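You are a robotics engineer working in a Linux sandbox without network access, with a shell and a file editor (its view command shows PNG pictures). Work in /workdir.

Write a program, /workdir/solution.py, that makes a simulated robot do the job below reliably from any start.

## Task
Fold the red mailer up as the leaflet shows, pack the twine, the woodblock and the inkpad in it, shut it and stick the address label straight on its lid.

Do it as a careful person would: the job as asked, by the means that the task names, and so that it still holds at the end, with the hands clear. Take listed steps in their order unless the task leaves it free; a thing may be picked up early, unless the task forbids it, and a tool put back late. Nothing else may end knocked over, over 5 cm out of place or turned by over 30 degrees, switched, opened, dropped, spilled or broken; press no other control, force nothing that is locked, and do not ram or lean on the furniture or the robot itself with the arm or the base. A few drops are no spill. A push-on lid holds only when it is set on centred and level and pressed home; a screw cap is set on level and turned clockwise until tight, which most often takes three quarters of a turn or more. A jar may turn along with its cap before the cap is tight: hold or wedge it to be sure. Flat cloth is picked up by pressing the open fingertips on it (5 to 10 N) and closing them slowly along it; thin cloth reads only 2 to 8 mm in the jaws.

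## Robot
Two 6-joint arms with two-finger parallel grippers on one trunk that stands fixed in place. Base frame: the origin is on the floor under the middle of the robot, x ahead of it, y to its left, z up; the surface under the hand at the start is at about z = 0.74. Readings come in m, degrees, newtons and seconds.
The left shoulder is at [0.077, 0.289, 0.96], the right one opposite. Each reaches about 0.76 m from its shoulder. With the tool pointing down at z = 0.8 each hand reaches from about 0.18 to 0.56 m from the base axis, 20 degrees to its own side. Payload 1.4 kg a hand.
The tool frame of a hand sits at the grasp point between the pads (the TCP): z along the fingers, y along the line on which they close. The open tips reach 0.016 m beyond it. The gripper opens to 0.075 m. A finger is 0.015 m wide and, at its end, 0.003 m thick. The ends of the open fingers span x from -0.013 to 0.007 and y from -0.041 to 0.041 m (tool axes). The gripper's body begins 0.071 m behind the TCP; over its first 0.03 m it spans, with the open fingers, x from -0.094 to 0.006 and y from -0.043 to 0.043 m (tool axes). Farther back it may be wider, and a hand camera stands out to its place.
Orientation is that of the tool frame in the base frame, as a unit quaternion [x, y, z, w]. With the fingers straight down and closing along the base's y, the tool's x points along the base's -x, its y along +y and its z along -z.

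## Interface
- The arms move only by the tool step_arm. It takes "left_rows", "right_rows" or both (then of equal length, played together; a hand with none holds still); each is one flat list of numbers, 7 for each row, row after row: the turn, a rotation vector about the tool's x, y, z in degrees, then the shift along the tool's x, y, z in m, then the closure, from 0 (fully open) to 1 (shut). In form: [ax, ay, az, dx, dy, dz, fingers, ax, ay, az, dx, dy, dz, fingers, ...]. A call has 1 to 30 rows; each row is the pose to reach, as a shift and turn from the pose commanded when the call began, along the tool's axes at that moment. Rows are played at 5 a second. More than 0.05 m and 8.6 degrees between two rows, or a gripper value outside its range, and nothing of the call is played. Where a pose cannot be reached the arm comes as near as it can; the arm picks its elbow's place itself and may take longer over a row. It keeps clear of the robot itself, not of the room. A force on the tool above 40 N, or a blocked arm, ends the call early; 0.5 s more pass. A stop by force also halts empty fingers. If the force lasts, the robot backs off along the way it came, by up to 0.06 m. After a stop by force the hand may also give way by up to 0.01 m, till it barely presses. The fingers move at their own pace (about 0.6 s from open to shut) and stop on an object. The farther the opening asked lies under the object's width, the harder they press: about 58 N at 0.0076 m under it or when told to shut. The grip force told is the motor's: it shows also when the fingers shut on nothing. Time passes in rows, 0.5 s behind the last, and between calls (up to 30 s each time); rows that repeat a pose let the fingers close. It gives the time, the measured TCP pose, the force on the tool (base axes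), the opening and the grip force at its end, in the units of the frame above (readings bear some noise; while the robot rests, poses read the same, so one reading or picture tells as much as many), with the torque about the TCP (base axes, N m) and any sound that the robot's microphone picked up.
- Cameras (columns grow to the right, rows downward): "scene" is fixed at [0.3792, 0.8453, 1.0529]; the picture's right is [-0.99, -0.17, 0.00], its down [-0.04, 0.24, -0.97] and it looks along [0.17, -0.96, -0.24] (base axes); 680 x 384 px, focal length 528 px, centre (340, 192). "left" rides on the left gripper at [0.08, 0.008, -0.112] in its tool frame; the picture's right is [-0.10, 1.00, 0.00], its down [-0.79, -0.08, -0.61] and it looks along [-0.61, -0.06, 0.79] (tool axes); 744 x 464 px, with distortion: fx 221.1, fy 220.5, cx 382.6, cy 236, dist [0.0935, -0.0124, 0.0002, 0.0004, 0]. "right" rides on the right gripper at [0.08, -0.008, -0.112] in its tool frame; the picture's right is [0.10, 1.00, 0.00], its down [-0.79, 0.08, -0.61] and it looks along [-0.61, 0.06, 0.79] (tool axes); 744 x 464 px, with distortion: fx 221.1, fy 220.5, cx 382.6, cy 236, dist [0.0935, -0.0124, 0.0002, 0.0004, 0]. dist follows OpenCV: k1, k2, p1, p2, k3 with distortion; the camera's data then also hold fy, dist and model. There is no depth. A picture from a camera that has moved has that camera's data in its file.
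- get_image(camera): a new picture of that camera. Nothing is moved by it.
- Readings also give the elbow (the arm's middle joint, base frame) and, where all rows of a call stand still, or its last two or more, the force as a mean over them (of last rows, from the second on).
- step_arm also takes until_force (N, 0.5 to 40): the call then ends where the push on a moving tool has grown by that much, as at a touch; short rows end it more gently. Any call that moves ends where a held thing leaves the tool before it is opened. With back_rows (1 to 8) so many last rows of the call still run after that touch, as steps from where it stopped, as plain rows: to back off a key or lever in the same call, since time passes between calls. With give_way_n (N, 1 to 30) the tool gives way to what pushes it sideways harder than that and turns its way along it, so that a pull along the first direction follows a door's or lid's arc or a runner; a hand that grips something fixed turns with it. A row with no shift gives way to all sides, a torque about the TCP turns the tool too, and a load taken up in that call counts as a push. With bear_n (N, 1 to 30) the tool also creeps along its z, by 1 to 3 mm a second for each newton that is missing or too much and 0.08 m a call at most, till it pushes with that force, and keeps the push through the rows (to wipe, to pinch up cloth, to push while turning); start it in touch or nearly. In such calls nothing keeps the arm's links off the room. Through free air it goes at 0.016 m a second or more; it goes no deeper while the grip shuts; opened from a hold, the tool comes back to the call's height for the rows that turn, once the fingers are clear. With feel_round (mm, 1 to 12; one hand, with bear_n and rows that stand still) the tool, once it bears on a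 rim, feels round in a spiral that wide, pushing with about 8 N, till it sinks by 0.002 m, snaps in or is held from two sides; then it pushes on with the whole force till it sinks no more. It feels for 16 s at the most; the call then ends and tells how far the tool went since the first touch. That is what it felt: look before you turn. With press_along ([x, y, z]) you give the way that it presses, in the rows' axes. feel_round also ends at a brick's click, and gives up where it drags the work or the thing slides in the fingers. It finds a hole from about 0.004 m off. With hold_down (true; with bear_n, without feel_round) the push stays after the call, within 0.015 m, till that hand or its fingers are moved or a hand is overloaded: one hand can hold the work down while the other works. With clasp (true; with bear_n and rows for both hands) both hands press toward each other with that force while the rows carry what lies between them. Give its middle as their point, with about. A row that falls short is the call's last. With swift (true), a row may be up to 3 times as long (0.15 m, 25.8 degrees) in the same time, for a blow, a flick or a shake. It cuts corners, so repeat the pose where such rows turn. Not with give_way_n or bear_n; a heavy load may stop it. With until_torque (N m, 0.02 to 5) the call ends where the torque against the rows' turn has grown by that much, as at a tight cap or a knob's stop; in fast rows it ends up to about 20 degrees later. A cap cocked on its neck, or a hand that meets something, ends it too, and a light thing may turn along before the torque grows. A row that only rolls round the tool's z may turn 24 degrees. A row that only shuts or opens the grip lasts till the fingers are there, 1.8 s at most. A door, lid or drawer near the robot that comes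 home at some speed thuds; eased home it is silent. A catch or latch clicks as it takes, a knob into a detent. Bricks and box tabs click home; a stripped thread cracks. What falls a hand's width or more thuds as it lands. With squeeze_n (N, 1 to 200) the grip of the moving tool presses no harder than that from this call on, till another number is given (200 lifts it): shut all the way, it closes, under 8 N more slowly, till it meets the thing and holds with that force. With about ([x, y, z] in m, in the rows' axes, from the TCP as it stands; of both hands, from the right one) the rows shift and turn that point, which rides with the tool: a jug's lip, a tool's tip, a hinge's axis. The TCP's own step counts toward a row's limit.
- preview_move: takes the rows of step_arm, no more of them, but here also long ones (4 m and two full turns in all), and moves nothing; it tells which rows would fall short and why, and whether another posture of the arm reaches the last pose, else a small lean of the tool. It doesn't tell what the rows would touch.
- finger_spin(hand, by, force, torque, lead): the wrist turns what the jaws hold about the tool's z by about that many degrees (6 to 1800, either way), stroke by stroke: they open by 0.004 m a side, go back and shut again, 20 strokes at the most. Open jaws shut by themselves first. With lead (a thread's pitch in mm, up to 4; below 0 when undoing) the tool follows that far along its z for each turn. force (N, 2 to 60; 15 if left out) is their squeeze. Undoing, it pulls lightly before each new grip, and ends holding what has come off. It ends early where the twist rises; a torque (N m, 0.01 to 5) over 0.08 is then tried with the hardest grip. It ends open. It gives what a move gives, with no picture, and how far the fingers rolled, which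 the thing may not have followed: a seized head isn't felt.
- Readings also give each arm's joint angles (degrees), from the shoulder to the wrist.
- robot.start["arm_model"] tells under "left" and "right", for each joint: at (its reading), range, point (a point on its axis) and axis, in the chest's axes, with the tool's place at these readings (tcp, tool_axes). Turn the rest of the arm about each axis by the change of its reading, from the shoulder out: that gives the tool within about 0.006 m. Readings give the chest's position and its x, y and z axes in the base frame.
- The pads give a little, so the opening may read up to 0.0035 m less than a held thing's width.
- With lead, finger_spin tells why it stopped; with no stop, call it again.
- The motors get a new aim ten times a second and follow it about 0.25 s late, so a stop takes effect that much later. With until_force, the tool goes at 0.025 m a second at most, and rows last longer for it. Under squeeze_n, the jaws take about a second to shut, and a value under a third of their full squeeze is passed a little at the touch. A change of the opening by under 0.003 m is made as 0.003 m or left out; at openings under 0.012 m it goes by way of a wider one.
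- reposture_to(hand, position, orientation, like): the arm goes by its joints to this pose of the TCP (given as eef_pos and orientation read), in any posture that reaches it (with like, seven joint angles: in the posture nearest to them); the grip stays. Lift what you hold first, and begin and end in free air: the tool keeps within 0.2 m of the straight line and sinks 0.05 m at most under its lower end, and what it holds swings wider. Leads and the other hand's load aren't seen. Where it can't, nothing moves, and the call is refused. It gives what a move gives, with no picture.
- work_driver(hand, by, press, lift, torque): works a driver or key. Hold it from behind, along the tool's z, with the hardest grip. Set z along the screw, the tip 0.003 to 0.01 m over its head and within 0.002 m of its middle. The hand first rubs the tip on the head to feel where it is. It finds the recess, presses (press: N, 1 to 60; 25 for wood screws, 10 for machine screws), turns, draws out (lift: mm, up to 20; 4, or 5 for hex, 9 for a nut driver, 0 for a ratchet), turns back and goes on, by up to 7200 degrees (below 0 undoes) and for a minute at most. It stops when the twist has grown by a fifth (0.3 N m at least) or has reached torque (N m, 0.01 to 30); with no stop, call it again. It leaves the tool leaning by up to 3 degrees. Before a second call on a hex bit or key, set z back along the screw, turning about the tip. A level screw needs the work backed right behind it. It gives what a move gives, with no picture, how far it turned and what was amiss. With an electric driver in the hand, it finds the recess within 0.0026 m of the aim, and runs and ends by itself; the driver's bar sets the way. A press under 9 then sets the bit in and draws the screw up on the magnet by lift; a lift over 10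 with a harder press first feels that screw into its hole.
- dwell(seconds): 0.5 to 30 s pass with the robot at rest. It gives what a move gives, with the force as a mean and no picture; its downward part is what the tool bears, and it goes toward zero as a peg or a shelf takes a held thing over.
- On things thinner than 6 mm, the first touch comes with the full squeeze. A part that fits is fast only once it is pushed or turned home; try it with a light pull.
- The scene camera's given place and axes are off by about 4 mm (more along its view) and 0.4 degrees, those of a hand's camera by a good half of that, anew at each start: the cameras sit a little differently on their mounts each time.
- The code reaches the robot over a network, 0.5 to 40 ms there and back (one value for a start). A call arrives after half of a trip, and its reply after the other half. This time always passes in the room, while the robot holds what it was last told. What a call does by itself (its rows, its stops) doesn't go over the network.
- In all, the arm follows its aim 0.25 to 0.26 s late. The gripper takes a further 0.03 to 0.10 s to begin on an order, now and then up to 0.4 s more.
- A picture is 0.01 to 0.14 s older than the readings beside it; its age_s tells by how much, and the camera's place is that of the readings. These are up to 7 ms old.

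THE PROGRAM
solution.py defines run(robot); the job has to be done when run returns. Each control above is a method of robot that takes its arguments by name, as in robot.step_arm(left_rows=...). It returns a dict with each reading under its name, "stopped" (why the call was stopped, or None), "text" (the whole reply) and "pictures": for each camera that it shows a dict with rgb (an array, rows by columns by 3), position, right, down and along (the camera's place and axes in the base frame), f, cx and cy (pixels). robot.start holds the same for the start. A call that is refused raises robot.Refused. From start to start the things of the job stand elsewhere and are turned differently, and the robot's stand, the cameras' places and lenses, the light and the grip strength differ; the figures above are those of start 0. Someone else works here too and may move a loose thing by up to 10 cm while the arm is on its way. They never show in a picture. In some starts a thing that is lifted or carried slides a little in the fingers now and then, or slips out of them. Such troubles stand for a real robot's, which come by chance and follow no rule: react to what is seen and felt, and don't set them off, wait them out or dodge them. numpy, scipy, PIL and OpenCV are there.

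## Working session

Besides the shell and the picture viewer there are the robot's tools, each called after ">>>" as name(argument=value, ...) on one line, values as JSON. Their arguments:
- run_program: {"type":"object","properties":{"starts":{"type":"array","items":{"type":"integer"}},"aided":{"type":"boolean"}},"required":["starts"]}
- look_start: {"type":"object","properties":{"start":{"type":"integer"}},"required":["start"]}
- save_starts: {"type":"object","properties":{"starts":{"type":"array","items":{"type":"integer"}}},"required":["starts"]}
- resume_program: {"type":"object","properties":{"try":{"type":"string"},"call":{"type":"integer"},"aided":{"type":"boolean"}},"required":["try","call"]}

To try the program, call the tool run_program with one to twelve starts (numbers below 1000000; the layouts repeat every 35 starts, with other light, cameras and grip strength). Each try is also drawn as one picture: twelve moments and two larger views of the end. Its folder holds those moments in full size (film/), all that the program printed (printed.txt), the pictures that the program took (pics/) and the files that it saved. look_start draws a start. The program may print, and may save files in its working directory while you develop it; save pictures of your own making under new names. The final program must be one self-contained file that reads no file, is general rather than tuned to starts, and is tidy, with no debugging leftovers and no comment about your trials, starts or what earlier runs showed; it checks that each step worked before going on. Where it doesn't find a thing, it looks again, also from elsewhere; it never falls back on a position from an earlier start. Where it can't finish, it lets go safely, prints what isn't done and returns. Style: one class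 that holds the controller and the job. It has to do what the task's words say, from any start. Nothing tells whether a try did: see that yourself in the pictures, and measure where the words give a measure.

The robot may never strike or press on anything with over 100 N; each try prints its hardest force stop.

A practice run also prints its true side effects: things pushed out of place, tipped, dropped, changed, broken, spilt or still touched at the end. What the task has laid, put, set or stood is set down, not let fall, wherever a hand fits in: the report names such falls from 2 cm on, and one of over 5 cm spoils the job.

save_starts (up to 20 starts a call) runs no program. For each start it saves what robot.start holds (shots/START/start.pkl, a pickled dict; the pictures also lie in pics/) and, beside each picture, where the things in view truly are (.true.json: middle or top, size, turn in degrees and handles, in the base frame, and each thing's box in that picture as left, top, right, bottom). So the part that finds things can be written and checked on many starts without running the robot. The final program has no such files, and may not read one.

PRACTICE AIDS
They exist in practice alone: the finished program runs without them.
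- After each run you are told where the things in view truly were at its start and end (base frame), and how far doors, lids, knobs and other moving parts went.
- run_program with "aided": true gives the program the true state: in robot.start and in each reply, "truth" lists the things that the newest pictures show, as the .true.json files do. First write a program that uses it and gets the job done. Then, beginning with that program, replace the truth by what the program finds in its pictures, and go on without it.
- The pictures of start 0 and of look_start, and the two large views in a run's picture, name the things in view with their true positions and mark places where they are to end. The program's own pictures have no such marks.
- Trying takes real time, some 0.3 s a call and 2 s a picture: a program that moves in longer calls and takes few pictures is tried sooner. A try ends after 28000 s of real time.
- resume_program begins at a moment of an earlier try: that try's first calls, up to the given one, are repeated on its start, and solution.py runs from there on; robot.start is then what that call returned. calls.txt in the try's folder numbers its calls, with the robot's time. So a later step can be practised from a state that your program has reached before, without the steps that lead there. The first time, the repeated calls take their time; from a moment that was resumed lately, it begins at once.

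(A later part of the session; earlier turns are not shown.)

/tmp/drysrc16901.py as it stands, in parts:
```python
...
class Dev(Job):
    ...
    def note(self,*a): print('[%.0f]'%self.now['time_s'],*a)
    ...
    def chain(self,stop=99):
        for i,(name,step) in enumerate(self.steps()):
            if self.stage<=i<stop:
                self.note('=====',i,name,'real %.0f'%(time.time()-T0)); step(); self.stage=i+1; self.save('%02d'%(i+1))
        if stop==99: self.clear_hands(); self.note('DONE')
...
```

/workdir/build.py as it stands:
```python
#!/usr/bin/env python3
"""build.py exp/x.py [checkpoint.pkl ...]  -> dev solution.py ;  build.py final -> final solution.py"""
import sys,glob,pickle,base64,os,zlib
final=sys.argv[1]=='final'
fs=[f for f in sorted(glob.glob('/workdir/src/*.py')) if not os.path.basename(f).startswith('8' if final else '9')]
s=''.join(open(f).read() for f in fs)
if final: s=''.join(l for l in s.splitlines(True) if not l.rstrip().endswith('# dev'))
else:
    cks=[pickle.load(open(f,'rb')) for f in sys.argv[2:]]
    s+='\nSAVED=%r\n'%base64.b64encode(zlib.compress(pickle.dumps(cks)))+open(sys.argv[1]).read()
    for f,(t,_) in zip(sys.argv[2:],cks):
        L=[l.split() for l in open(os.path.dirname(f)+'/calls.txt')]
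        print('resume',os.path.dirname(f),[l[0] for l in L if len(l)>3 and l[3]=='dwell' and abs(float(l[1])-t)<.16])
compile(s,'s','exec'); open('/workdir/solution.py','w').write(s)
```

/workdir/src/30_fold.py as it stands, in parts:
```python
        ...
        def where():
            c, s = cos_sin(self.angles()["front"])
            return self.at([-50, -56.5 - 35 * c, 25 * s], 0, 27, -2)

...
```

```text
truly, at the end (base frame, m): red mailer middle [0.433, -0.011, 0.741], turned -54.0 degrees; address label middle [0.443, -0.03, 0.799], turned -54.0 degrees; label feeder middle [0.479, -0.398, 0.777], turned -72.0 degrees; red mailer left wall top middle [0.383, 0.058, 0.8], turned to 86.7 degrees (shut 90.0, open 0.0); red mailer right wall top middle [0.482, -0.08, 0.799], turned to 92.9 degrees (shut 90.0, open 0.0); red mailer left outer wall middle [0.381, 0.061, 0.771], turned to 89.5 degrees (shut 90.0, open 0.0); red mailer left inner wall middle [0.385, 0.055, 0.771], turned to 92.6 degrees (shut 90.0, open 0.0); red mailer front wall middle [0.387, -0.044, 0.77], turned to 89.4 degrees (shut 90.0, open 0.0); red mailer left lid wing middle [0.391, 0.048, 0.776], turned to 103.2 degrees (shut 90.0, open 0.0); red mailer tuck flap middle [0.389, -0.042, 0.769], turned to 88.1 degrees (shut 90.0, open 0.0); red mailer right outer wall middle [0.484, -0.083, 0.771], turned to 89.5 degrees (shut 90.0, open 0.0); red mailer right inner wall middle [0.48, -0.077, 0.771], turned to 86.4 degrees (shut 90.0, open 0.0); red mailer right lid wing middle [0.476, -0.07, 0.776], turned to 102.0 degrees (shut 90.0, open 0.0); red mailer lid middle [0.433, -0.011, 0.797], turned to 91.5 degrees (shut 90.0, open 0.0); red mailer back wall middle [0.478, 0.022, 0.771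], turned to 91.0 degrees (shut 90.0, open 0.0); folded red t-shirt middle [0.345, -0.645, 0.771], turned -89.0 degrees
truly, parts that move: red mailer back wall turns from 90 (shut) to 0 (open) degrees: -0 at the start, -0.1 to 154.1 on the way, 91 at the end; red mailer right back ear turns from 90 (shut) to 0 (open) degrees: 0 at the start, -49.1 to 164.2 on the way, 89.5 at the end; red mailer lid turns from 90 (shut) to 0 (open) degrees: -0 at the start, -39.7 to 91.5 on the way, 91.5 at the end; red mailer right lid wing turns from 90 (shut) to 0 (open) degrees: 0 at the start, -1.4 to 172 on the way, 102 at the end; red mailer right outer wall turns from 90 (shut) to 0 (open) degrees: -0 at the start, -0 to 90.5 on the way, 89.5 at the end; red mailer left back ear turns from 90 (shut) to 0 (open) degrees: 0 at the start, -49.1 to 170.2 on the way, 89.5 at the end; red mailer right wall top turns from 90 (shut) to 0 (open) degrees: 0 at the start, -0.2 to 99.1 on the way, 92.9 at the end; red mailer tuck flap turns from 90 (shut) to 0 (open) degrees: -0 at the start, -20.1 to 116 on the way, 88.1 at the end

start 445: the program ran to its end; ended at 822 s after 498 calls; force stops 1, the hardest at 40 N; side effects: none; picture: runs/103_start445/film.png
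truly, at the start (base frame, m): red mailer middle [0.436, 0.001, 0.741], turned -109.0 degrees; twine middle [0.38, 0.253, 0.749], turned -106.0 degrees; red mailer inside top [0.44, 0.0, 0.743], turned -109.0 degrees; woodblock middle [0.511, 0.273, 0.749], turned 9.0 degrees; inkpad middle [0.488, 0.34, 0.749], turned -96.0 degrees; address label middle [0.412, -0.366, 0.815], turned -74.0 degrees; red mailer right front ear middle [0.322, -0.076, 0.741], turned to -0.0 degrees (shut 90.0, open 0.0); red mailer front wall middle [0.355, 0.028, 0.741], turned to 0.0 degrees (shut 90.0, open 0.0); red mailer right outer wall middle [0.399, -0.111, 0.741], turned to -0.0 degrees (shut 90.0, open 0.0); red mailer right wall top middle [0.389, -0.141, 0.741], turned to 0.0 degrees (shut 90.0, open 0.0); red mailer right inner wall middle [0.379, -0.171, 0.741], turned to 0.0 degrees (shut 90.0, open 0.0); red mailer left front ear middle [0.391, 0.132, 0.741], turned to -0.0 degrees (shut 90.0, open 0.0); red mailer right back ear middle [0.481, -0.13, 0.741], turned to 0.0 degrees (shut 90.0, open 0.0); red mailer back wall middle [0.517, -0.026, 0.741], turned to -0.0 degrees (shut 90.0, open 0.0); red mailer left outer wall middle [0.474, 0.112, 0.741], turned to -0.0 degrees (shut 90.0, open 0.0); red mailer left wall top middle [0.484, 0.143, 0.741], turned to 0.0 degrees (shut 90.0, open 0.0)
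truly, at the end (base frame, m): red mailer middle [0.431, -0.012, 0.741], turned -54.0 degrees; address label middle [0.44, -0.028, 0.799], turned -54.0 degrees; label feeder middle [0.453, -0.354, 0.777], turned -74.0 degrees; red mailer left wall top middle [0.381, 0.057, 0.8], turned to 89.6 degrees (shut 90.0, open 0.0); red mailer left outer wall middle [0.379, 0.06, 0.771], turned to 89.5 degrees (shut 90.0, open 0.0); red mailer right wall top middle [0.481, -0.081, 0.8], turned to 88.2 degrees (shut 90.0, open 0.0); red mailer left inner wall middle [0.383, 0.054, 0.771], turned to 89.7 degrees (shut 90.0, open 0.0); red mailer left lid wing middle [0.389, 0.047, 0.776], turned to 103.2 degrees (shut 90.0, open 0.0); red mailer front wall middle [0.385, -0.045, 0.77], turned to 89.4 degrees (shut 90.0, open 0.0); red mailer tuck flap middle [0.388, -0.043, 0.769], turned to 88.0 degrees (shut 90.0, open 0.0); red mailer right outer wall middle [0.483, -0.083, 0.771], turned to 89.5 degrees (shut 90.0, open 0.0); red mailer right inner wall middle [0.479, -0.078, 0.771], turned to 91.1 degrees (shut 90.0, open 0.0); red mailer right lid wing middle [0.474, -0.07, 0.776], turned to 101.9 degrees (shut 90.0, open 0.0); red mailer lid middle [0.432, -0.011, 0.797], turned to 91.5 degrees (shut 90.0, open 0.0); folded red t-shirt middle [0.445, -0.595, 0.771], turned -89.0 degrees; folded red t-shirt middle [0.455, -0.59, 0.75], turned -91.0 degrees
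truly, parts that move: red mailer right front ear turns from 90 (shut) to 0 (open) degrees: -0 at the start, -58.6 to 165.9 on the way, 89.5 at the end; red mailer front wall turns from 90 (shut) to 0 (open) degrees: 0 at the start, 0 to 156.7 on the way, 89.4 at the end; red mailer right outer wall turns from 90 (shut) to 0 (open) degrees: -0 at the start, -0 to 90.5 on the way, 89.5 at the end; red mailer right wall top turns from 90 (shut) to 0 (open) degrees: 0 at the start, 0 to 98.4 on the way, 88.2 at the end; red mailer right inner wall turns from 90 (shut) to 0 (open) degrees: 0 at the start, 0 to 109.8 on the way, 91.1 at the end; red mailer left front ear turns from 90 (shut) to 0 (open) degrees: -0 at the start, -58.6 to 163.7 on the way, 89.5 at the end; red mailer right back ear turns from 90 (shut) to 0 (open) degrees: 0 at the start, -32.3 to 158.4 on the way, 89.5 at the end; red mailer back wall turns from 90 (shut) to 0 (open) degrees: -0 at the start, -0.1 to 149.8 on the way, 90.9 at the end

start 447: the program ran to its end; ended at 852 s after 518 calls; force stops 0; side effects: none; picture: runs/103_start447/film.png
truly, at the start (base frame, m): red mailer middle [0.377, 0.084, 0.741], turned -177.0 degrees; twine middle [0.581, 0.359, 0.749], turned -31.0 degrees; red mailer inside top [0.377, 0.08, 0.743], turned -177.0 degrees; woodblock middle [0.512, 0.267, 0.749], turned 25.0 degrees; inkpad middle [0.385, 0.373, 0.749], turned 90.0 degrees; address label middle [0.349, -0.31, 0.815], turned -83.0 degrees; red mailer right back ear middle [0.272, -0.006, 0.741], turned to 0.0 degrees (shut 90.0, open 0.0); red mailer right lid wing middle [0.288, -0.091, 0.741], turned to 0.0 degrees (shut 90.0, open 0.0); red mailer right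 front ear middle [0.263, 0.163, 0.741], turned to -0.0 degrees (shut 90.0, open 0.0); red mailer right outer wall middle [0.26, 0.078, 0.741], turned to -0.0 degrees (shut 90.0, open 0.0); red mailer back wall middle [0.382, -0.001, 0.741], turned to -0.0 degrees (shut 90.0, open 0.0); red mailer right wall top middle [0.227, 0.076, 0.741], turned to -0.0 degrees (shut 90.0, open 0.0); red mailer front wall middle [0.373, 0.169, 0.741], turned to 0.0 degrees (shut 90.0, open 0.0); red mailer right inner wall middle [0.196, 0.075, 0.741], turned to -0.0 degrees (shut 90.0, open 0.0); red mailer lid middle [0.386, -0.085, 0.741], turned to -0.0 degrees (shut 90.0, open 0.0); red mailer tuck flap middle [0.39, -0.165, 0.741], turned to -0.0 degrees (shut 90.0, open 0.0)
truly, at the end (base frame, m): red mailer middle [0.439, -0.018, 0.741], turned -67.0 degrees; address label middle [0.445, -0.034, 0.799], turned -68.0 degrees; label feeder middle [0.392, -0.305, 0.777], turned -83.0 degrees; red mailer right wall top middle [0.473, -0.096, 0.8], turned to 84.9 degrees (shut 90.0, open 0.0); folded red t-shirt middle [0.395, -0.545, 0.771], turned -89.0 degrees; red mailer left wall top middle [0.406, 0.061, 0.8], turned to 86.2 degrees (shut 90.0, open 0.0); folded red t-shirt middle [0.405, -0.54, 0.75], turned -91.0 degrees; red mailer right outer wall middle [0.474, -0.099, 0.771], turned to 89.5 degrees (shut 90.0, open 0.0); red mailer left outer wall middle [0.404, 0.064, 0.771], turned to 89.5 degrees (shut 90.0, open 0.0); red mailer right inner wall middle [0.471, -0.092, 0.772], turned to 94.4 degrees (shut 90.0, open 0.0); red mailer right lid wing middle [0.468, -0.084, 0.776], turned to 102.0 degrees (shut 90.0, open 0.0); red mailer left inner wall middle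 [0.407, 0.057, 0.771], turned to 93.1 degrees (shut 90.0, open 0.0); red mailer left lid wing middle [0.411, 0.049, 0.776], turned to 103.2 degrees (shut 90.0, open 0.0); red mailer front wall middle [0.387, -0.04, 0.77], turned to 89.4 degrees (shut 90.0, open 0.0); red mailer tuck flap middle [0.39, -0.039, 0.769], turned to 88.0 degrees (shut 90.0, open 0.0); red mailer lid middle [0.44, -0.017, 0.797], turned to 91.5 degrees (shut 90.0, open 0.0)
truly, parts that move: red mailer right back ear turns from 90 (shut) to 0 (open) degrees: 0 at the start, -43.3 to 162.7 on the way, 89.5 at the end; red mailer right lid wing turns from 90 (shut) to 0 (open) degrees: 0 at the start, -3.1 to 172 on the way, 102 at the end; red mailer right front ear turns from 90 (shut) to 0 (open) degrees: -0 at the start, -15.6 to 160.2 on the way, 89.5 at the end; red mailer right outer wall turns from 90 (shut) to 0 (open) degrees: -0 at the start, -0 to 90.4 on the way, 89.5 at the end; red mailer back wall turns from 90 (shut) to 0 (open) degrees: -0 at the start, -0.1 to 152.4 on the way, 90.9 at the end; red mailer right wall top turns from 90 (shut) to 0 (open) degrees: -0 at the start, -0.1 to 99.5 on the way, 84.9 at the end; red mailer front wall turns from 90 (shut) to 0 (open) degrees: 0 at the start, 0 to 151.4 on the way, 89.4 at the end; red mailer right inner wall turns from 90 (shut) to 0 (open) degrees: -0 at the start, -0 to 99.2 on the way, 94.4 at the end

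start 450: the program ran to its end; ended at 830 s after 514 calls; force stops 0; side effects: none; picture: runs/103_start450/film.png
truly, at the start (base frame, m): red mailer middle [0.467, -0.101, 0.741], turned 160.0 degrees; twine middle [0.611, 0.224, 0.749], turned -46.0 degrees; red mailer inside top [0.466, -0.105, 0.743], turned 160.0 degrees; woodblock middle [0.297, 0.094, 0.749], turned -105.0 degrees; inkpad middle [0.461, 0.079, 0.749], turned -75.0 degrees; address label middle [0.597, -0.316, 0.815], turned -93.0 degrees; red mailer right back ear middle [0.335, -0.143, 0.741], turned to 0.0 degrees (shut 90.0, open 0.0); red mailer right lid wing middle [0.317, -0.228, 0.741], turned to 0.0 degrees (shut 90.0, open 0.0); red mailer back wall middle [0.438, -0.182, 0.741], turned to -0.0 degrees (shut 90.0, open 0.0); red mailer right outer wall middle [0.357, -0.061, 0.741], turned to -0.0 degrees (shut 90.0, open 0.0); red mailer lid middle [0.409, -0.261, 0.741], turned to -0.0 degrees (shut 90.0, open 0.0); red mailer right wall top middle [0.327, -0.05, 0.741], turned to 0.0 degrees (shut 90.0, open 0.0); red mailer right inner wall middle [0.297, -0.039, 0.741], turned to 0.0 degrees (shut 90.0, open 0.0); red mailer tuck flap middle [0.382, -0.336, 0.741], turned to -0.0 degrees (shut 90.0, open 0.0); red mailer right front ear middle [0.393, 0.015, 0.741], turned to -0.0 degrees (shut 90.0, open 0.0); red mailer left back ear middle [0.542, -0.218, 0.741], turned to 0.0 degrees (shut 90.0, open 0.0)
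truly, at the end (base frame, m): red mailer middle [0.423, -0.034, 0.741], turned -56.0 degrees; address label middle [0.433, -0.046, 0.799], turned -56.0 degrees; red mailer right front ear middle [0.444, -0.122, 0.769], turned to 89.5 degrees (shut 90.0, open 0.0); red mailer right wall top middle [0.47, -0.105, 0.799], turned to 91.2 degrees (shut 90.0, open 0.0); red mailer front wall middle [0.376, -0.065, 0.77], turned to 89.5 degrees (shut 90.0, open 0.0); red mailer right outer wall middle [0.472, -0.108, 0.771], turned to 89.5 degrees (shut 90.0, open 0.0); red mailer tuck flap middle [0.378, -0.064, 0.769], turned to 88.0 degrees (shut 90.0, open 0.0); red mailer right inner wall middle [0.468, -0.102, 0.771], turned to 88.1 degrees (shut 90.0, open 0.0); red mailer right lid wing middle [0.464, -0.094, 0.776], turned to 101.9 degrees (shut 90.0, open 0.0); red mailer left wall top middle [0.376, 0.037, 0.799], turned to 90.9 degrees (shut 90.0, open 0.0); red mailer left outer wall middle [0.374, 0.04, 0.771], turned to 89.5 degrees (shut 90.0, open 0.0); red mailer lid middle [0.424, -0.034, 0.797], turned to 91.5 degrees (shut 90.0, open 0.0); red mailer left inner wall middle [0.378, 0.034, 0.771], turned to 88.4 degrees (shut 90.0, open 0.0); red mailer left lid wing middle [0.384, 0.027, 0.776], turned to 103.2 degrees (shut 90.0, open 0.0); label feeder middle [0.64, -0.319, 0.777], turned -93.0 degrees; red mailer back wall middle [0.47, -0.003, 0.771], turned to 90.9 degrees (shut 90.0, open 0.0)
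truly, parts that move: red mailer right back ear turns from 90 (shut) to 0 (open) degrees: 0 at the start, -47.3 to 161.9 on the way, 89.5 at the end; red mailer right lid wing turns from 90 (shut) to 0 (open) degrees: 0 at the start, -0.8 to 172 on the way, 101.9 at the end; red mailer back wall turns from 90 (shut) to 0 (open) degrees: -0 at the start, -0.1 to 153.6 on the way, 90.9 at the end; red mailer right outer wall turns from 90 (shut) to 0 (open) degrees: -0 at the start, -0 to 90.4 on the way, 89.5 at the end; red mailer lid turns from 90 (shut) to 0 (open) degrees: -0 at the start, -38.7 to 91.5 on the way, 91.5 at the end; red mailer right wall top turns from 90 (shut) to 0 (open) degrees: 0 at the start, -0.2 to 99.1 on the way, 91.2 at the end; red mailer right inner wall turns from 90 (shut) to 0 (open) degrees: 0 at the start, 0 to 111.4 on the way, 88.1 at the end; red mailer tuck flap turns from 90 (shut) to 0 (open) degrees: -0 at the start, -19.4 to 116 on the way, 88 at the end

start 451: the program ran to its end; ended at 845 s after 522 calls; force stops 0; side effects: none; picture: runs/103_start451/film.png
truly, at the start (base frame, m): red mailer middle [0.368, -0.043, 0.741], turned -108.0 degrees; twine middle [0.278, 0.303, 0.749], turned 108.0 degrees; red mailer inside top [0.371, -0.044, 0.743], turned -108.0 degrees; woodblock middle [0.547, 0.119, 0.749], turned 161.0 degrees; inkpad middle [0.644, 0.29, 0.749], turned -36.0 degrees; address label middle [0.449, -0.355, 0.815], turned -50.0 degrees; red mailer front wall middle [0.287, -0.016, 0.741], turned to 0.0 degrees (shut 90.0, open 0.0); red mailer right front ear middle [0.253, -0.121, 0.741], turned to -0.0 degrees (shut 90.0, open 0.0); red mailer right outer wall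 middle [0.331, -0.154, 0.741], turned to -0.0 degrees (shut 90.0, open 0.0); red mailer right wall top middle [0.321, -0.185, 0.741], turned to 0.0 degrees (shut 90.0, open 0.0); red mailer left inner wall middle [0.425, 0.13, 0.741], turned to 0.0 degrees (shut 90.0, open 0.0); red mailer left front ear middle [0.322, 0.088, 0.741], turned to -0.0 degrees (shut 90.0, open 0.0); red mailer back wall middle [0.449, -0.069, 0.741], turned to -0.0 degrees (shut 90.0, open 0.0); red mailer right back ear middle [0.413, -0.173, 0.741], turned to 0.0 degrees (shut 90.0, open 0.0); red mailer right inner wall middle [0.311, -0.215, 0.741], turned to 0.0 degrees (shut 90.0, open 0.0); red mailer left wall top middle [0.415, 0.1, 0.741], turned to 0.0 degrees (shut 90.0, open 0.0)
truly, at the end (base frame, m): address label middle [0.441, -0.037, 0.799], turned -56.0 degrees; label feeder middle [0.482, -0.327, 0.777], turned -50.0 degrees; red mailer left wall top middle [0.383, 0.05, 0.8], turned to 85.4 degrees (shut 90.0, open 0.0); red mailer right wall top middle [0.48, -0.09, 0.799], turned to 93.0 degrees (shut 90.0, open 0.0); red mailer left outer wall middle [0.381, 0.053, 0.771], turned to 89.5 degrees (shut 90.0, open 0.0); red mailer left inner wall middle [0.385, 0.047, 0.772], turned to 93.8 degrees (shut 90.0, open 0.0); red mailer front wall middle [0.385, -0.053, 0.77], turned to 89.4 degrees (shut 90.0, open 0.0); red mailer tuck flap middle [0.388, -0.051, 0.769], turned to 88.0 degrees (shut 90.0, open 0.0); red mailer right outer wall middle [0.482, -0.093, 0.771], turned to 89.5 degrees (shut 90.0, open 0.0); red mailer left lid wing middle [0.391, 0.039, 0.776], turned to 103.3 degrees (shut 90.0, open 0.0); red mailer right inner wall middle [0.478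, -0.087, 0.771], turned to 86.3 degrees (shut 90.0, open 0.0); red mailer right lid wing middle [0.474, -0.079, 0.776], turned to 102.0 degrees (shut 90.0, open 0.0); folded red t-shirt middle [0.395, -0.595, 0.771], turned -89.0 degrees; folded red t-shirt middle [0.405, -0.591, 0.75], turned -91.0 degrees; red mailer lid middle [0.432, -0.02, 0.797], turned to 91.5 degrees (shut 90.0, open 0.0); red mailer back wall middle [0.478, 0.012, 0.771], turned to 90.9 degrees (shut 90.0, open 0.0)
truly, parts that move: red mailer front wall turns from 90 (shut) to 0 (open) degrees: 0 at the start, 0 to 152.8 on the way, 89.4 at the end; red mailer right front ear turns from 90 (shut) to 0 (open) degrees: -0 at the start, -17.9 to 162.9 on the way, 89.5 at the end; red mailer right outer wall turns from 90 (shut) to 0 (open) degrees: -0 at the start, -0 to 90.4 on the way, 89.5 at the end; red mailer right wall top turns from 90 (shut) to 0 (open) degrees: 0 at the start, 0 to 99.6 on the way, 93 at the end; red mailer left inner wall turns from 90 (shut) to 0 (open) degrees: 0 at the start, 0 to 110.2 on the way, 93.8 at the end; red mailer left front ear turns from 90 (shut) to 0 (open) degrees: -0 at the start, -43.5 to 160.1 on the way, 89.5 at the end; red mailer back wall turns from 90 (shut) to 0 (open) degrees: -0 at the start, -0.1 to 157.8 on the way, 90.9 at the end; red mailer right back ear turns from 90 (shut) to 0 (open) degrees: 0 at the start, -62.4 to 167.7 on the way, 89.5 at the end

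start 453: the program ran to its end; ended at 1020 s after 587 calls; force stops 0; side effects: none; picture: runs/103_start453/film.png
truly, at the start (base frame, m): red mailer middle [0.284, -0.236, 0.741], turned -103.0 degrees; twine middle [0.422, 0.033, 0.749], turned 81.0 degrees; red mailer inside top [0.288, -0.237, 0.743], turned -103.0 degrees; woodblock middle [0.305, 0.047, 0.749], turned 85.0 degrees; inkpad middle [0.477, -0.094, 0.749], turned -172.0 degrees; address label middle [0.079, -0.589, 0.815], turned -140.0 degrees; red mailer right outer wall middle [0.258, -0.351, 0.741], turned to -0.0 degrees (shut 90.0, open 0.0); red mailer right front ear middle [0.178, -0.324, 0.741], turned to -0.0 degrees (shut 90.0, open 0.0); red mailer right wall top middle [0.251, -0.382, 0.741], turned to 0.0 degrees (shut 90.0, open 0.0); red mailer right inner wall middle [0.243, -0.413, 0.741], turned to 0.0 degrees (shut 90.0, open 0.0); red mailer front wall middle [0.201, -0.217, 0.741], turned to 0.0 degrees (shut 90.0, open 0.0); red mailer right back ear middle [0.342, -0.362, 0.741], turned to 0.0 degrees (shut 90.0, open 0.0); red mailer back wall middle [0.368, -0.256, 0.741], turned to -0.0 degrees (shut 90.0, open 0.0); red mailer right lid wing middle [0.428, -0.37, 0.741], turned to 0.0 degrees (shut 90.0, open 0.0); red mailer left front ear middle [0.227, -0.11, 0.741], turned to -0.0 degrees (shut 90.0, open 0.0); red mailer left outer wall middle [0.311, -0.122, 0.741], turned to -0.0 degrees (shut 90.0, open 0.0)
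truly, at the end (base frame, m): red mailer middle [0.453, -0.064, 0.741], turned -92.0 degrees; address label middle [0.45, -0.08, 0.799], turned -95.0 degrees; red mailer right wall top middle [0.449, -0.149, 0.8], turned to 84.2 degrees (shut 90.0, open 0.0); red mailer right front ear middle [0.418, -0.147, 0.769], turned to 89.5 degrees (shut 90.0, open 0.0); red mailer right outer wall middle [0.449, -0.152, 0.771], turned to 89.5 degrees (shut 90.0, open 0.0); red mailer right inner wall middle [0.45, -0.145, 0.772], turned to 95.0 degrees (shut 90.0, open 0.0); leaflet middle [0.541, -0.545, 0.873], turned -138.0 degrees; red mailer front wall middle [0.396, -0.061, 0.77], turned to 89.4 degrees (shut 90.0, open 0.0); red mailer tuck flap middle [0.399, -0.061, 0.769], turned to 88.0 degrees (shut 90.0, open 0.0); red mailer lid middle [0.454, -0.064, 0.797], turned to 91.5 degrees (shut 90.0, open 0.0); red mailer left wall top middle [0.457, 0.021, 0.8], turned to 86.9 degrees (shut 90.0, open 0.0); red mailer left outer wall middle [0.457, 0.025, 0.771], turned to 89.5 degrees (shut 90.0, open 0.0); red mailer left inner wall middle [0.457, 0.018, 0.771], turned to 92.4 degrees (shut 90.0, open 0.0); red mailer back wall middle [0.509, -0.066, 0.771], turned to 90.9 degrees (shut 90.0, open 0.0); red mailer left lid wing middle [0.457, 0.008, 0.776], turned to 103.3 degrees (shut 90.0, open 0.0); label feeder middle [0.107, -0.622, 0.777], turned -140.0 degrees
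truly, parts that move: red mailer right outer wall turns from 90 (shut) to 0 (open) degrees: -0 at the start, -1.9 to 90.5 on the way, 89.5 at the end; red mailer right front ear turns from 90 (shut) to 0 (open) degrees: -0 at the start, -59.2 to 163.6 on the way, 89.5 at the end; red mailer right wall top turns from 90 (shut) to 0 (open) degrees: 0 at the start, -0.7 to 99 on the way, 84.2 at the end; red mailer right inner wall turns from 90 (shut) to 0 (open) degrees: 0 at the start, -0.5 to 109.2 on the way, 95 at the end; red mailer front wall turns from 90 (shut) to 0 (open) degrees: 0 at the start, 0 to 157.1 on the way, 89.4 at the end; red mailer right back ear turns from 90 (shut) to 0 (open) degrees: 0 at the start, -40.5 to 172 on the way, 89.5 at the end; red mailer back wall turns from 90 (shut) to 0 (open) degrees: -0 at the start, -0.1 to 151.6 on the way, 90.9 at the end; red mailer right lid wing turns from 90 (shut) to 0 (open) degrees: 0 at the start, -1.3 to 172 on the way, 101.9 at the end
```

View /workdir/runs/103_start427/film.png

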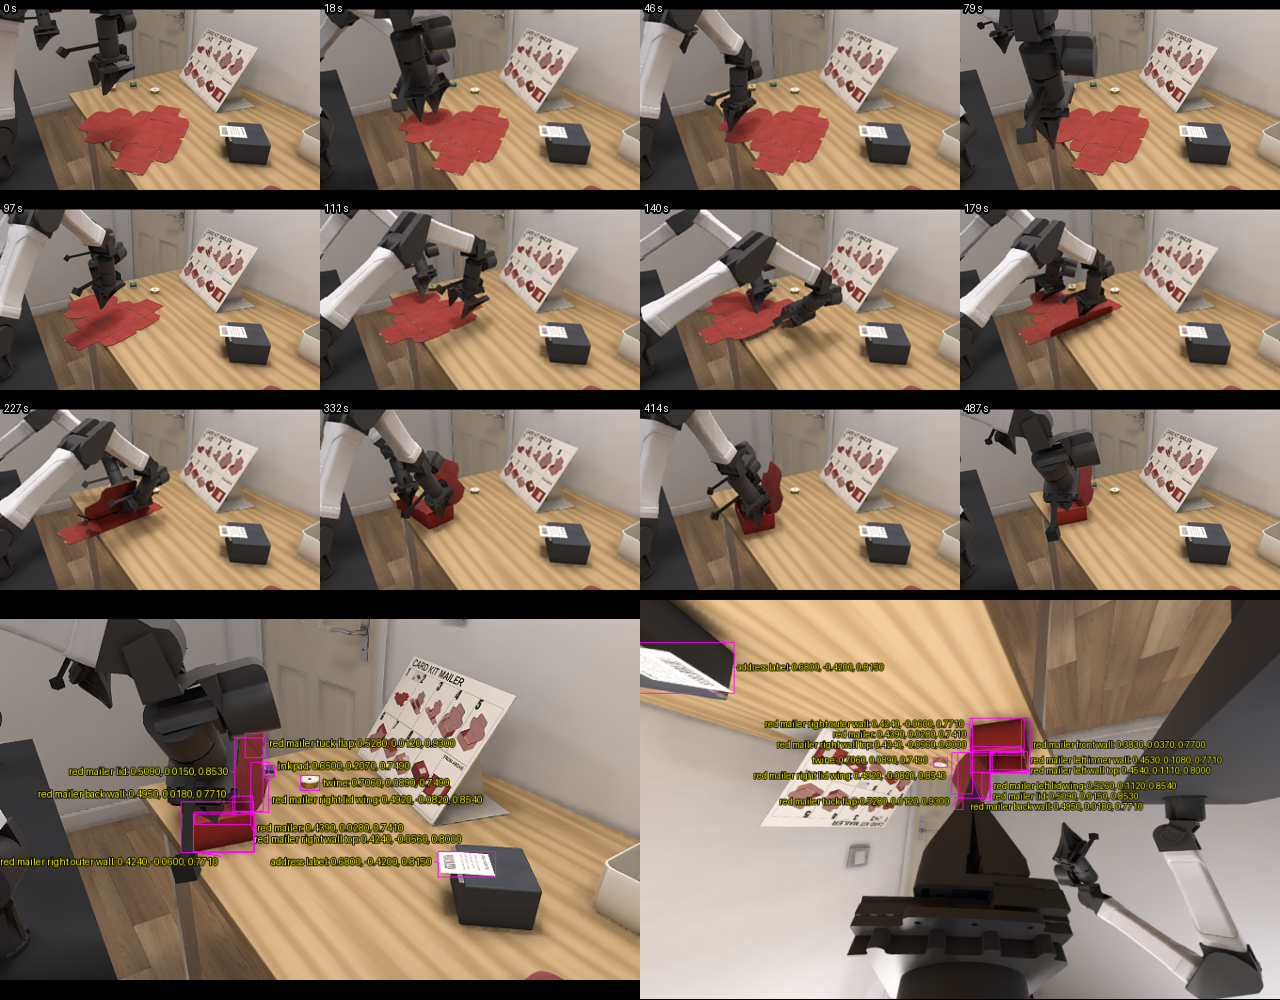

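```bash
cd /workdir && tail -25 runs/103_start427/calls.txt && wc -c runs/103_*/printed.txt && cat src/01_model.py | sed -n 1,200p
```

```text
262 427.5 s step_arm
263 429.3 s step_arm
264 430.3 s dwell
265 431.0 s step_arm
266 436.8 s step_arm
267 439.4 s step_arm
268 440.9 s step_arm
269 440.9 s get_image
270 441.0 s get_image
271 441.1 s get_image
272 448.1 s step_arm
273 453.5 s step_arm
274 453.5 s get_image
275 454.0 s get_image
276 454.1 s get_image
277 458.9 s step_arm
278 458.9 s get_image
279 460.8 s step_arm
280 461.5 s step_arm
281 463.0 s step_arm
282 463.9 s step_arm
283 477.8 s step_arm
284 484.1 s step_arm
285 485.4 s step_arm
286 486.6 s step_arm
165 runs/103_start427/printed.txt
  0 runs/103_start432/printed.txt
  0 runs/103_start434/printed.txt
  0 runs/103_start437/printed.txt
  0 runs/103_start441/printed.txt
  0 runs/103_start443/printed.txt
  0 runs/103_start445/printed.txt
  0 runs/103_start447/printed.txt
  0 runs/103_start450/printed.txt
  0 runs/103_start451/printed.txt
  0 runs/103_start453/printed.txt
165 total
CARD = 0.003


def mailer_panels():
    """The flat blank in mm (x to the right, y toward the lid): parent, a point on the crease, its axis, outline."""
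    def both(half):
        return half + [(-x, y) for x, y in half[::-1]]

    ear = [(85, 59), (135, 60), (137.1, 63), (137.1, 96.5), (112.5, 110.4), (85, 112.2)]
    panels = {
        "base": (None, (0, 0), (1, 0), both([(88, -56.5), (88, 56.5)])),
        "front": ("base", (0, -56.5), (-1, 0), both([(85, -114), (85, -56.5)])),
        "back": ("base", (0, 56.5), (1, 0), both([(85, 56.5), (85, 114)])),
        "lid": ("back", (0, 114), (1, 0), both([(77, 114), (77, 224)])),
        "tuck": ("lid", (0, 224), (1, 0), both([(72, 224), (72, 255), (69.5, 265), (62, 272.3), (52, 275)])),
    }
    sided = {
        "front ear": ("front", 84.8, [(x, -y) for x, y in ear[::-1]]),
        "back ear": ("back", 84.8, ear),
        "outer": ("base", 88.2, [(88, -57.8), (146.2, -57.8), (146.2, 57.8), (88, 57.8)]),
        "top": ("{} outer", 146.2, [(146.2, -53.5), (153, -53.5), (153, 53.5), (146.2, 53.5)]),
        "inner": ("{} top", 153, [(153, -53.5), (209, -50.5), (209, 50.5), (153, 53.5)]),
        "wing": ("lid", 77, [(77, 116.5), (90, 121), (100, 128.2), (110, 139.2), (118, 150.5), (125.9, 164.5),
                             (125.9, 200.5), (77, 217.5)]),
    }
    for side, s in (("left", -1), ("right", 1)):
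        for name, (parent, x, outline) in sided.items():
            panels[f"{side} {name}"] = (parent.format(side), (s * x, 0), (0, -s),
                                        [(s * u, v) for u, v in outline[::s]])
    return {name: (parent, np.array([*at, 0]) / 1000, np.array([*axis, 0.0]), np.array(outline) / 1000)
            for name, (parent, at, axis, outline) in panels.items()}


PANELS = mailer_panels()
CREASES = list(PANELS)[1:]


def lineage(name):
    """A panel and the panels that carry it, without the base."""
    return [] if name == "base" else [name] + lineage(PANELS[name][0])


def panel_frames(box, angles):
    """For each panel, the pose that takes flat blank coordinates to the room."""
    frames = {"base": box}
    for name in CREASES:
        parent, at, axis, _ = PANELS[name]
        R = rot(axis, angles.get(name, 0.0))
        frames[name] = frames[parent] @ pose(at - R @ at, R)
    return frames


def outline_normals(outline):
    step = np.roll(outline, -1, 0) - outline
    return unit(np.c_[step[:, 1], -step[:, 0]])


def beyond_outline(outline, points):
    """How far plane points lie outside a convex outline (below 0: inside)."""
    normals = outline_normals(outline)
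    return (points[..., :2] @ normals.T - (outline * normals).sum(1)).max(-1)


def panel_gap(balls, name, frame):
    local = apply(inv(frame), balls[..., :3])
    return np.hypot(beyond_outline(PANELS[name][3], local).clip(0), local[..., 2]) - balls[..., 3] - CARD / 2


def blank_gap(box, points):
    """How far points lie outside the flat blank, seen from above."""
    local = apply(inv(box), points)
    return np.min([beyond_outline(panel[3], local) for panel in PANELS.values()], axis=0)


def edge_samples(spacing=0.005):
    """Points along the panels' edges: panel, place, outward normal, whether the edge is a cut one."""
    samples = []
    for name, (_, _, _, outline) in PANELS.items():
        for a, b, n in zip(outline, np.roll(outline, -1, 0), outline_normals(outline)):
            count = int(norm(b - a) / spacing)
            for t in (np.arange(count) + 0.5) / max(count, 1):
                p = a + t * (b - a)
                notch = name == "front" and abs(p[0]) < 0.013 and n[1] < -0.9
                tab = abs(p[0]) > 0.2085 and 0.016 < abs(p[1]) < 0.044
                joined = any(beyond_outline(PANELS[o][3], p + 0.0008 * n) < 0 for o in PANELS if o != name)
                if not (notch or tab):
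                    samples.append((name, [*p, 0], [*n, 0], not joined))
    slot = [((80, y), (1, 0)) for y in (22, 27, 32, 37)] + [((85.3, y), (-1, 0)) for y in (22, 27, 32, 37)]
    for p, n in slot + [((82.6, 18), (0, 1)), ((82.6, 41.5), (0, -1))]:
        samples += [("base", [a * p[0] / 1000, b * p[1] / 1000, 0], [a * n[0], b * n[1], 0], True)
                    for a in (-1, 1) for b in (-1, 1)]
    return [np.array(column) for column in zip(*samples)]


EDGE_PANEL, EDGE_POINT, EDGE_NORMAL, EDGE_CUT = edge_samples()
EDGE_INDEX = np.array([list(PANELS).index(name) for name in EDGE_PANEL])


def first_hit(frames, eye, points):
    """Along the rays from the eye through points: the nearest panel's index and its distance (1 at the point)."""
    nearest, index = np.full(points.shape[:-1], np.inf), np.full(points.shape[:-1], -1)
    for i, (name, T) in enumerate(frames.items()):
        start, way = apply(inv(T), eye), (points - eye) @ T[:3, :3]
        for face in (-CARD / 2, CARD / 2):
            t = (face - start[2]) / np.where(np.abs(way[..., 2]) < 1e-9, 1e-9, way[..., 2])
            hit = (t > 0) & (t < nearest) & (beyond_outline(PANELS[name][3], start + t[..., None] * way) < 1e-4)
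            nearest[hit], index[hit] = t[hit], i
    return index, nearest


def project(view, points):
    """Pixels of room points; NaN for points that the camera cannot see."""
    local = apply(inv(view["pose"]), points)
    flat = local[..., :2] / np.where(local[..., 2:] > 0.01, local[..., 2:], np.nan)
    r2 = (flat ** 2).sum(-1, keepdims=True)
    k1, k2, p1, p2, k3 = view["dist"]
    gain = np.where(r2 < 4.5, 1 + r2 * (k1 + r2 * (k2 + r2 * k3)), np.nan)
    skew = np.array([p2, p1])
    return (flat * (gain + 2 * (flat @ skew)[..., None]) + r2 * skew) * view["focal"] + view["centre"]


def sample(image, pixels):
    """Image values at pixels given as a 2-D grid; 0 outside the picture."""
    pixels = np.nan_to_num(pixels, nan=-9).clip(-9, 9999).astype(np.float32)
    return cv2.remap(image, pixels[..., 0], pixels[..., 1], cv2.INTER_LINEAR)


def make_view(picture, balance):
    rgb = cv2.GaussianBlur(picture["rgb"] * np.float32(balance), (0, 0), 0.6)
    R = Rotation.from_matrix(np.c_[picture["right"], picture["down"], picture["along"]]).as_matrix()
    return {"rgb": rgb, "pose": pose(picture["position"], R), "centre": np.array([picture["cx"], picture["cy"]]) - 0.5,
            "focal": np.array([picture["f"], picture.get("fy", picture["f"])]),
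            "dist": np.asarray(picture.get("dist", np.zeros(5)), float)}


def redness(rgb):
    """About 0.45 on the card and under 0.2 on wood, paper and the robot."""
    return (rgb[..., 0] - rgb[..., 1]) / (rgb[..., 0] + rgb[..., 1] + 12)


def is_card(rgb):
    return (redness(rgb) > 0.27) & (rgb[..., 2] > 0.66 * rgb[..., 1] - 4)
```

```bash
cd /workdir && cat > exp/fail.py <<'E'
def experiment(j):
    try: j.chain(10)
    except Trouble:
        pickle.dump({k:v for k,v in j.__dict__.items() if k not in('robot',)},open('fail.pkl','wb')); raise
_route=Dev.route
def route(self,*a,**k):
    t=time.time()
    try: return _route(self,*a,**k)
    except Trouble:
        self.note('NOROUTE',a[0],a[2:],k,where())
        pickle.dump(({k:v for k,v in self.__dict__.items() if k not in('robot',)},a,k),open('noroute_%d.pkl'%self.now['time_s'],'wb')); raise
    finally:
        if time.time()-t>1.5:
            self.note('slow route %.1f'%(time.time()-t),where())
            pickle.dump(({k:v for k,v in self.__dict__.items() if k not in('robot',)},a,k),open('slowroute_%d.pkl'%self.now['time_s'],'wb'))
Dev.route=route
E
python3 build.py exp/fail.py; cat src/00_head.py src/02_state.py; cat tools/sites.py | head -30; grep -n "route(" src/*.py
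```

```text
"""Folds the red mailer, packs twine, woodblock and inkpad in it, shuts it and sticks the address label on its lid.

A model of the mailer's panels is fitted to the cameras' pictures throughout. The same fit gauges the soft arms, so that
poses are given as real fingertip poses, mostly in the mailer's own coordinates. Card springs back, so every crease is
folded far past the angle at which it is to rest.
"""
import re
from contextlib import suppress
from itertools import product

import cv2
import numpy as np
from numpy.linalg import norm
from scipy.linalg import block_diag
from scipy.spatial.transform import Rotation

HANDS = LEFT, RIGHT = "left", "right"
SIDE = {"left": 1.0, "right": -1.0}
OTHER = {"left": "right", "right": "left"}
DOWN = np.diag([-1.0, 1.0, -1.0])
UP = np.array([0.0, 0.0, 1.0])
TABLE = 0.74
FEEDER = 0.075
LABEL_SPOT = np.array([0.018, 0.0, 0.0585])
OPEN = 0.075
TIP = np.array([0.0, 0.0, 0.0155])

# Arm: joint ranges (degrees), joint stiffness (N m a degree) and link lengths (m).
Q_LOW = np.array([-148.0, -88.0, 2.0, -88.0, 2.0, -118.0])
Q_HIGH = np.array([173.0, 118.0, 175.0, 88.0, 178.0, 118.0])
STIFFNESS = np.radians([250.0, 330.0, 270.0, 20.0, 18.0, 12.0])
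SLACK = np.array([0.03, 0.03, 0.03, 0.1, 0.1, 0.1])
FLEX = 0.12
JOINT_LEVER = np.array([0.45, 0.4, 0.4, 0.25, 0.2, 0.2])
SHOULDER, UPPER, FORE, FORE_OFF, WRIST, HAND, HAND_OFF = 0.0202, 0.264, 0.2448, 0.06, 0.0735, 0.1668, 0.044


def rot(axis, degrees):
    """Rotation matrix about "x", "y", "z" or a given unit vector."""
    if isinstance(axis, str):
        axis = np.eye(3)["xyz".index(axis)]
    return cv2.Rodrigues(np.radians(degrees) * np.asarray(axis, float))[0]


def pose(p=(0.0, 0.0, 0.0), R=None):
    T = np.eye(4)
    T[:3, 3] = p
    if R is not None:
        T[:3, :3] = R
    return T


def inv(T):
    return pose(-T[:3, :3].T @ T[:3, 3], T[:3, :3].T)


def apply(T, points):
    return np.asarray(points, float) @ T[:3, :3].T + T[:3, 3]


def raised(T, height):
    return pose(height * UP) @ T


def cos_sin(degrees):
    return np.array([np.cos(np.radians(degrees)), np.sin(np.radians(degrees))])


def turn_of(R):
    """Rotation vector in degrees."""
    return Rotation.from_matrix(R[:3, :3]).as_rotvec(degrees=True)


def turned(vector):
    """Rotation matrix of a rotation vector in degrees."""
    return cv2.Rodrigues(np.radians(np.asarray(vector, float)))[0]


def unit(v):
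    v = np.asarray(v, float)
    return v / norm(v, axis=-1, keepdims=True)


def wrap(degrees, period=360.0):
    return (degrees + period / 2) % period - period / 2


def blend(A, B, t):
    return pose(A[:3, 3] + t * (B[:3, 3] - A[:3, 3]), A[:3, :3] @ turned(t * turn_of(inv(A) @ B)))


def arm_base(hand):
    return np.array([0.06, 0.3 * SIDE[hand], 0.96])


def arm_chain(hand, q):
    """Points on the six joint axes, the axes, and the tool's pose."""
    s = SIDE[hand]
    R = rot("z", -s * q[0])
    points, axes = [arm_base(hand)], [-s * UP]
    for link, angle in (([SHOULDER, 0, 0], q[1]), ([0, 0, UPPER], q[2]), ([-FORE_OFF, 0, FORE], q[3])):
        points.append(points[-1] + R @ link)
        axes.append(R[:, 1])
        R = R @ rot("y", angle)
    points += [points[-1] + WRIST * R[:, 2]] * 2
    axes.append(-s * R[:, 0])
    R = R @ rot("x", -s * (q[4] - 90))
    axes.append(-s * R[:, 2])
    R = R @ rot("z", -s * q[5])
    return np.array(points), np.array(axes), pose(points[-1] + R @ [HAND_OFF, 0, HAND], R)


def arm_angles(hand, T):
    """Joint angles for a tool pose, and how many degrees they stay inside their ranges."""
    s = SIDE[hand]
    wrist = apply(T, [-HAND_OFF, 0, -HAND]) - arm_base(hand)
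    heading = np.degrees(np.arctan2(wrist[1], wrist[0]))
    R = rot("z", -heading) @ T[:3, :3]
    pitch = np.degrees(np.arctan2(R[0, 2], R[2, 2])) % 360
    swing = np.degrees(np.arcsin(np.clip(-R[1, 2], -1, 1)))
    roll = np.degrees(np.arctan2(R[1, 0], R[1, 1]))
    out = np.hypot(*wrist[:2]) - SHOULDER - WRIST * np.sin(np.radians(pitch))
    up = wrist[2] - WRIST * np.cos(np.radians(pitch))
    fore = np.hypot(FORE, FORE_OFF)
    cosine = (out ** 2 + up ** 2 - UPPER ** 2 - fore ** 2) / (2 * UPPER * fore)
    bend = np.arccos(np.clip(cosine, -1, 1))
    lift = np.degrees(np.arctan2(out, up) - np.arctan2(fore * np.sin(bend), UPPER + fore * np.cos(bend)))
    elbow = np.degrees(bend + np.arctan2(FORE_OFF, FORE))
    q = np.array([-s * heading, lift, elbow, pitch - lift - elbow, 90 - s * swing, -s * roll])
    margin = min((q - Q_LOW).min(), (Q_HIGH - q).min(), np.degrees(bend) - 12 - 100 * max(cosine - 1, 0))
    return q, margin


def within_reach(hand, T):
    """A tool pose, turned a little about the fingertips if a joint would be at its limit."""
    for _ in range(16):
        if arm_angles(hand, T)[1] > 1:
            return T
        T = max((T @ pose(TIP, rot(axis, step)) @ pose(-TIP) for axis in "xyz" for step in (-1.5, 1.5)),
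                key=lambda near: arm_angles(hand, near)[1])
    raise Trouble(f"the {hand} arm cannot reach that far")


def hand_axes(heading, lean=0.0, tilt=0.0):
    """Tool orientation. The gripper's bulge faces the heading; lean swings the fingertips toward the heading,
    tilt swings them to its left."""
    return rot("z", heading) @ rot("x", tilt) @ rot("y", -lean) @ DOWN


def hand_balls(gap):
    """Balls (x, y, z, radius in tool axes) that cover fingers, gripper body and camera."""
    balls = [(x, side * (gap * 500 + r / 2), z, r) for side in (-1, 1) for x, z, r in
             ((0, 8, 7), (-5, -8, 11), (-5, -28, 13), (-24, -28, 13), (-6, -54, 17), (-30, -54, 17), (-55, -56, 16),
              (-80, -64, 16))]
    balls += [(x, y, -80, 17) for x in (-8, -32, -56, -80) for y in (-29, 0, 29)]
    balls += [(-44, 0, z, 32) for z in (-105, -135, -165, -195)] + [(-85, 0, -100, 20)]
    balls += [(x, 0, -122, 10) for x in (0, 20, 40, 60)] + [(85, 0, -120, 17)]
    return np.array(balls) / 1000


def arm_balls(hand, tip, gap):
    """Balls that cover a hand with its fingertips at a pose, and its arm."""
    tool = tip @ pose(-TIP)
    points, axes, _ = arm_chain(hand, arm_angles(hand, tool)[0])
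    balls = hand_balls(gap)
    out = SIDE[hand] * axes[4]
    wrist = [(*(points[4] + 0.06 * out), 0.038), (*((points[3] + points[4]) / 2 + 0.04 * out), 0.035)]
    arm = [(*(points[3] + t * (points[2] - points[3])), 0.042 + 0.018 * t ** 2) for t in np.linspace(0, 1, 6)]
    arm += [(*(points[2] + t * (points[1] - points[2])), 0.045) for t in (0.2, 0.4)]
    return np.r_[np.c_[apply(tool, balls[:, :3]), balls[:, 3]], wrist, arm]


def block_gap(balls, frame, half):
    """Distance from each ball to a block with the given half sizes."""
    beyond = np.abs(apply(inv(frame), balls[..., :3])) - half
    return norm(beyond.clip(0), axis=-1) + beyond.max(-1).clip(None, 0) - balls[..., 3]


def ball_gap(a, b):
    return (norm(a[..., None, :3] - b[:, :3], axis=-1) - b[:, 3]).min(-1) - a[..., 3]


TRUNK = (pose([0.055, 0, 0.848]), np.array([0.115, 0.5, 0.033]))


# The estimate: errors of each arm, of the scene camera, the mailer's pose and its creases (degrees and mm).
# An arm has joint offsets, camera turn and shift, base turn and shift, shoulder length and joint sag.
ARM_SPREAD = np.r_[[1, 1, 1, 3, 3, 3], [0.25] * 3, [2.5] * 3, [0.4, 0.6, 0.01], [9, 4, 4], [2], [0.05, 0.1, 0.2]]
ARM_USUAL = np.r_[[0] * 12, [0, -0.8, 0], [0] * 4, [0.05, 0.05, 0.42]]
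PART = {"left": slice(0, 22), "right": slice(22, 44), "scene": slice(44, 50), "box": slice(50, 56)}
CREASE_AT = {name: 56 + i for i, name in enumerate(CREASES)}
LINK_MASS = np.array([1.3, 0.9, 0.45, 0.4, 0.7])


def camera_mount(hand):
    s = SIDE[hand]
    axes = np.array([[-0.0975 * s, 0.9952, 0], [-0.787, -0.0771 * s, -0.6121], [-0.6092, -0.0597 * s, 0.7908]])
    return pose([0.0795, 0.0078 * s, -0.112], Rotation.from_matrix(axes.T).as_matrix())


def true_tool(hand, errors, q):
    """Where the tool really is when the motors read the angles q."""
    points, axes, T = arm_chain(hand, q)
    centres = np.r_[(points[1:5] + points[2:6]) / 2, [apply(T, [-HAND_OFF, 0, -0.09])]]
    q = q + errors[:6]
    for j in (1, 2, 3):
        lever = LINK_MASS[j - 1:] @ (centres[j - 1:] - points[j])
        q[j] += errors[18 + j] * 9.81 * (lever[0] * axes[j, 1] - lever[1] * axes[j, 0])
    shift = (errors[15:18] + errors[18] * unit(points[1] - points[0])) / 1000
    return pose(points[0] + shift, turned(errors[12:15])) @ pose(-points[0]) @ arm_chain(hand, q)[2]


class Trouble(Exception):
    """A step of the job could not be done."""


import sys,pickle,numpy as np,glob,os,time
src=''.join(open(f).read() for f in sorted(glob.glob('/workdir/src/*.py')) if os.path.basename(f)[0]!='9')
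exec(src); sys.stdout=_out
class R:
    def __init__(s,n): s.start=pickle.load(open(f'/workdir/shots/{n}/start.pkl','rb'))
def load(run,ck):
    n=int(run.split('start')[1])%35
    j=Dev(R(n)); j.__dict__.update(pickle.load(open(f'/workdir/runs/{run}/ck_{ck:02d}.pkl','rb'))[1]); return j
if __name__=='__main__' and len(sys.argv)>1:
  for run in sys.argv[1:]:
    j=load(run,1); print(run,j.things['label']*[1000,1000,1])
    u,poses,o,s=SITES[RIGHT]
    extra=[((85,30,34),90,18,0),((60,0,60),90,30,0),((85,0,6),90,30,0)]
    for P in (poses,{**poses,RIGHT:poses[RIGHT]+extra}):
        p=j.choose_site(u,P,o,s)
        print('    margins',np.array([j.margin(RIGHT,j.at(*st,placed(p))) for st in poses[RIGHT]+extra]),'%.0f'%j.margin(LEFT,j.at(*poses[LEFT][0],placed(p))))
src/10_core.py:160:    def route(self, hand, goal, gap, berth=0.025, **options):
src/10_core.py:192:                if self.move(hand, *[(tip, gap) for tip in self.route(hand, goal, max(gap, self.gap[hand]), berth)]):
src/25_goods.py:105:            way = self.route(hand, raised(goal(), height), GOODS[name][0], but=[name], load=(-0.012, 0.028))
src/50_shut.py:256:        self.move(RIGHT, *self.route(RIGHT, raised(laying(0.59, 1), 0.034), 0, load=(0.04, 0.05)))
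```

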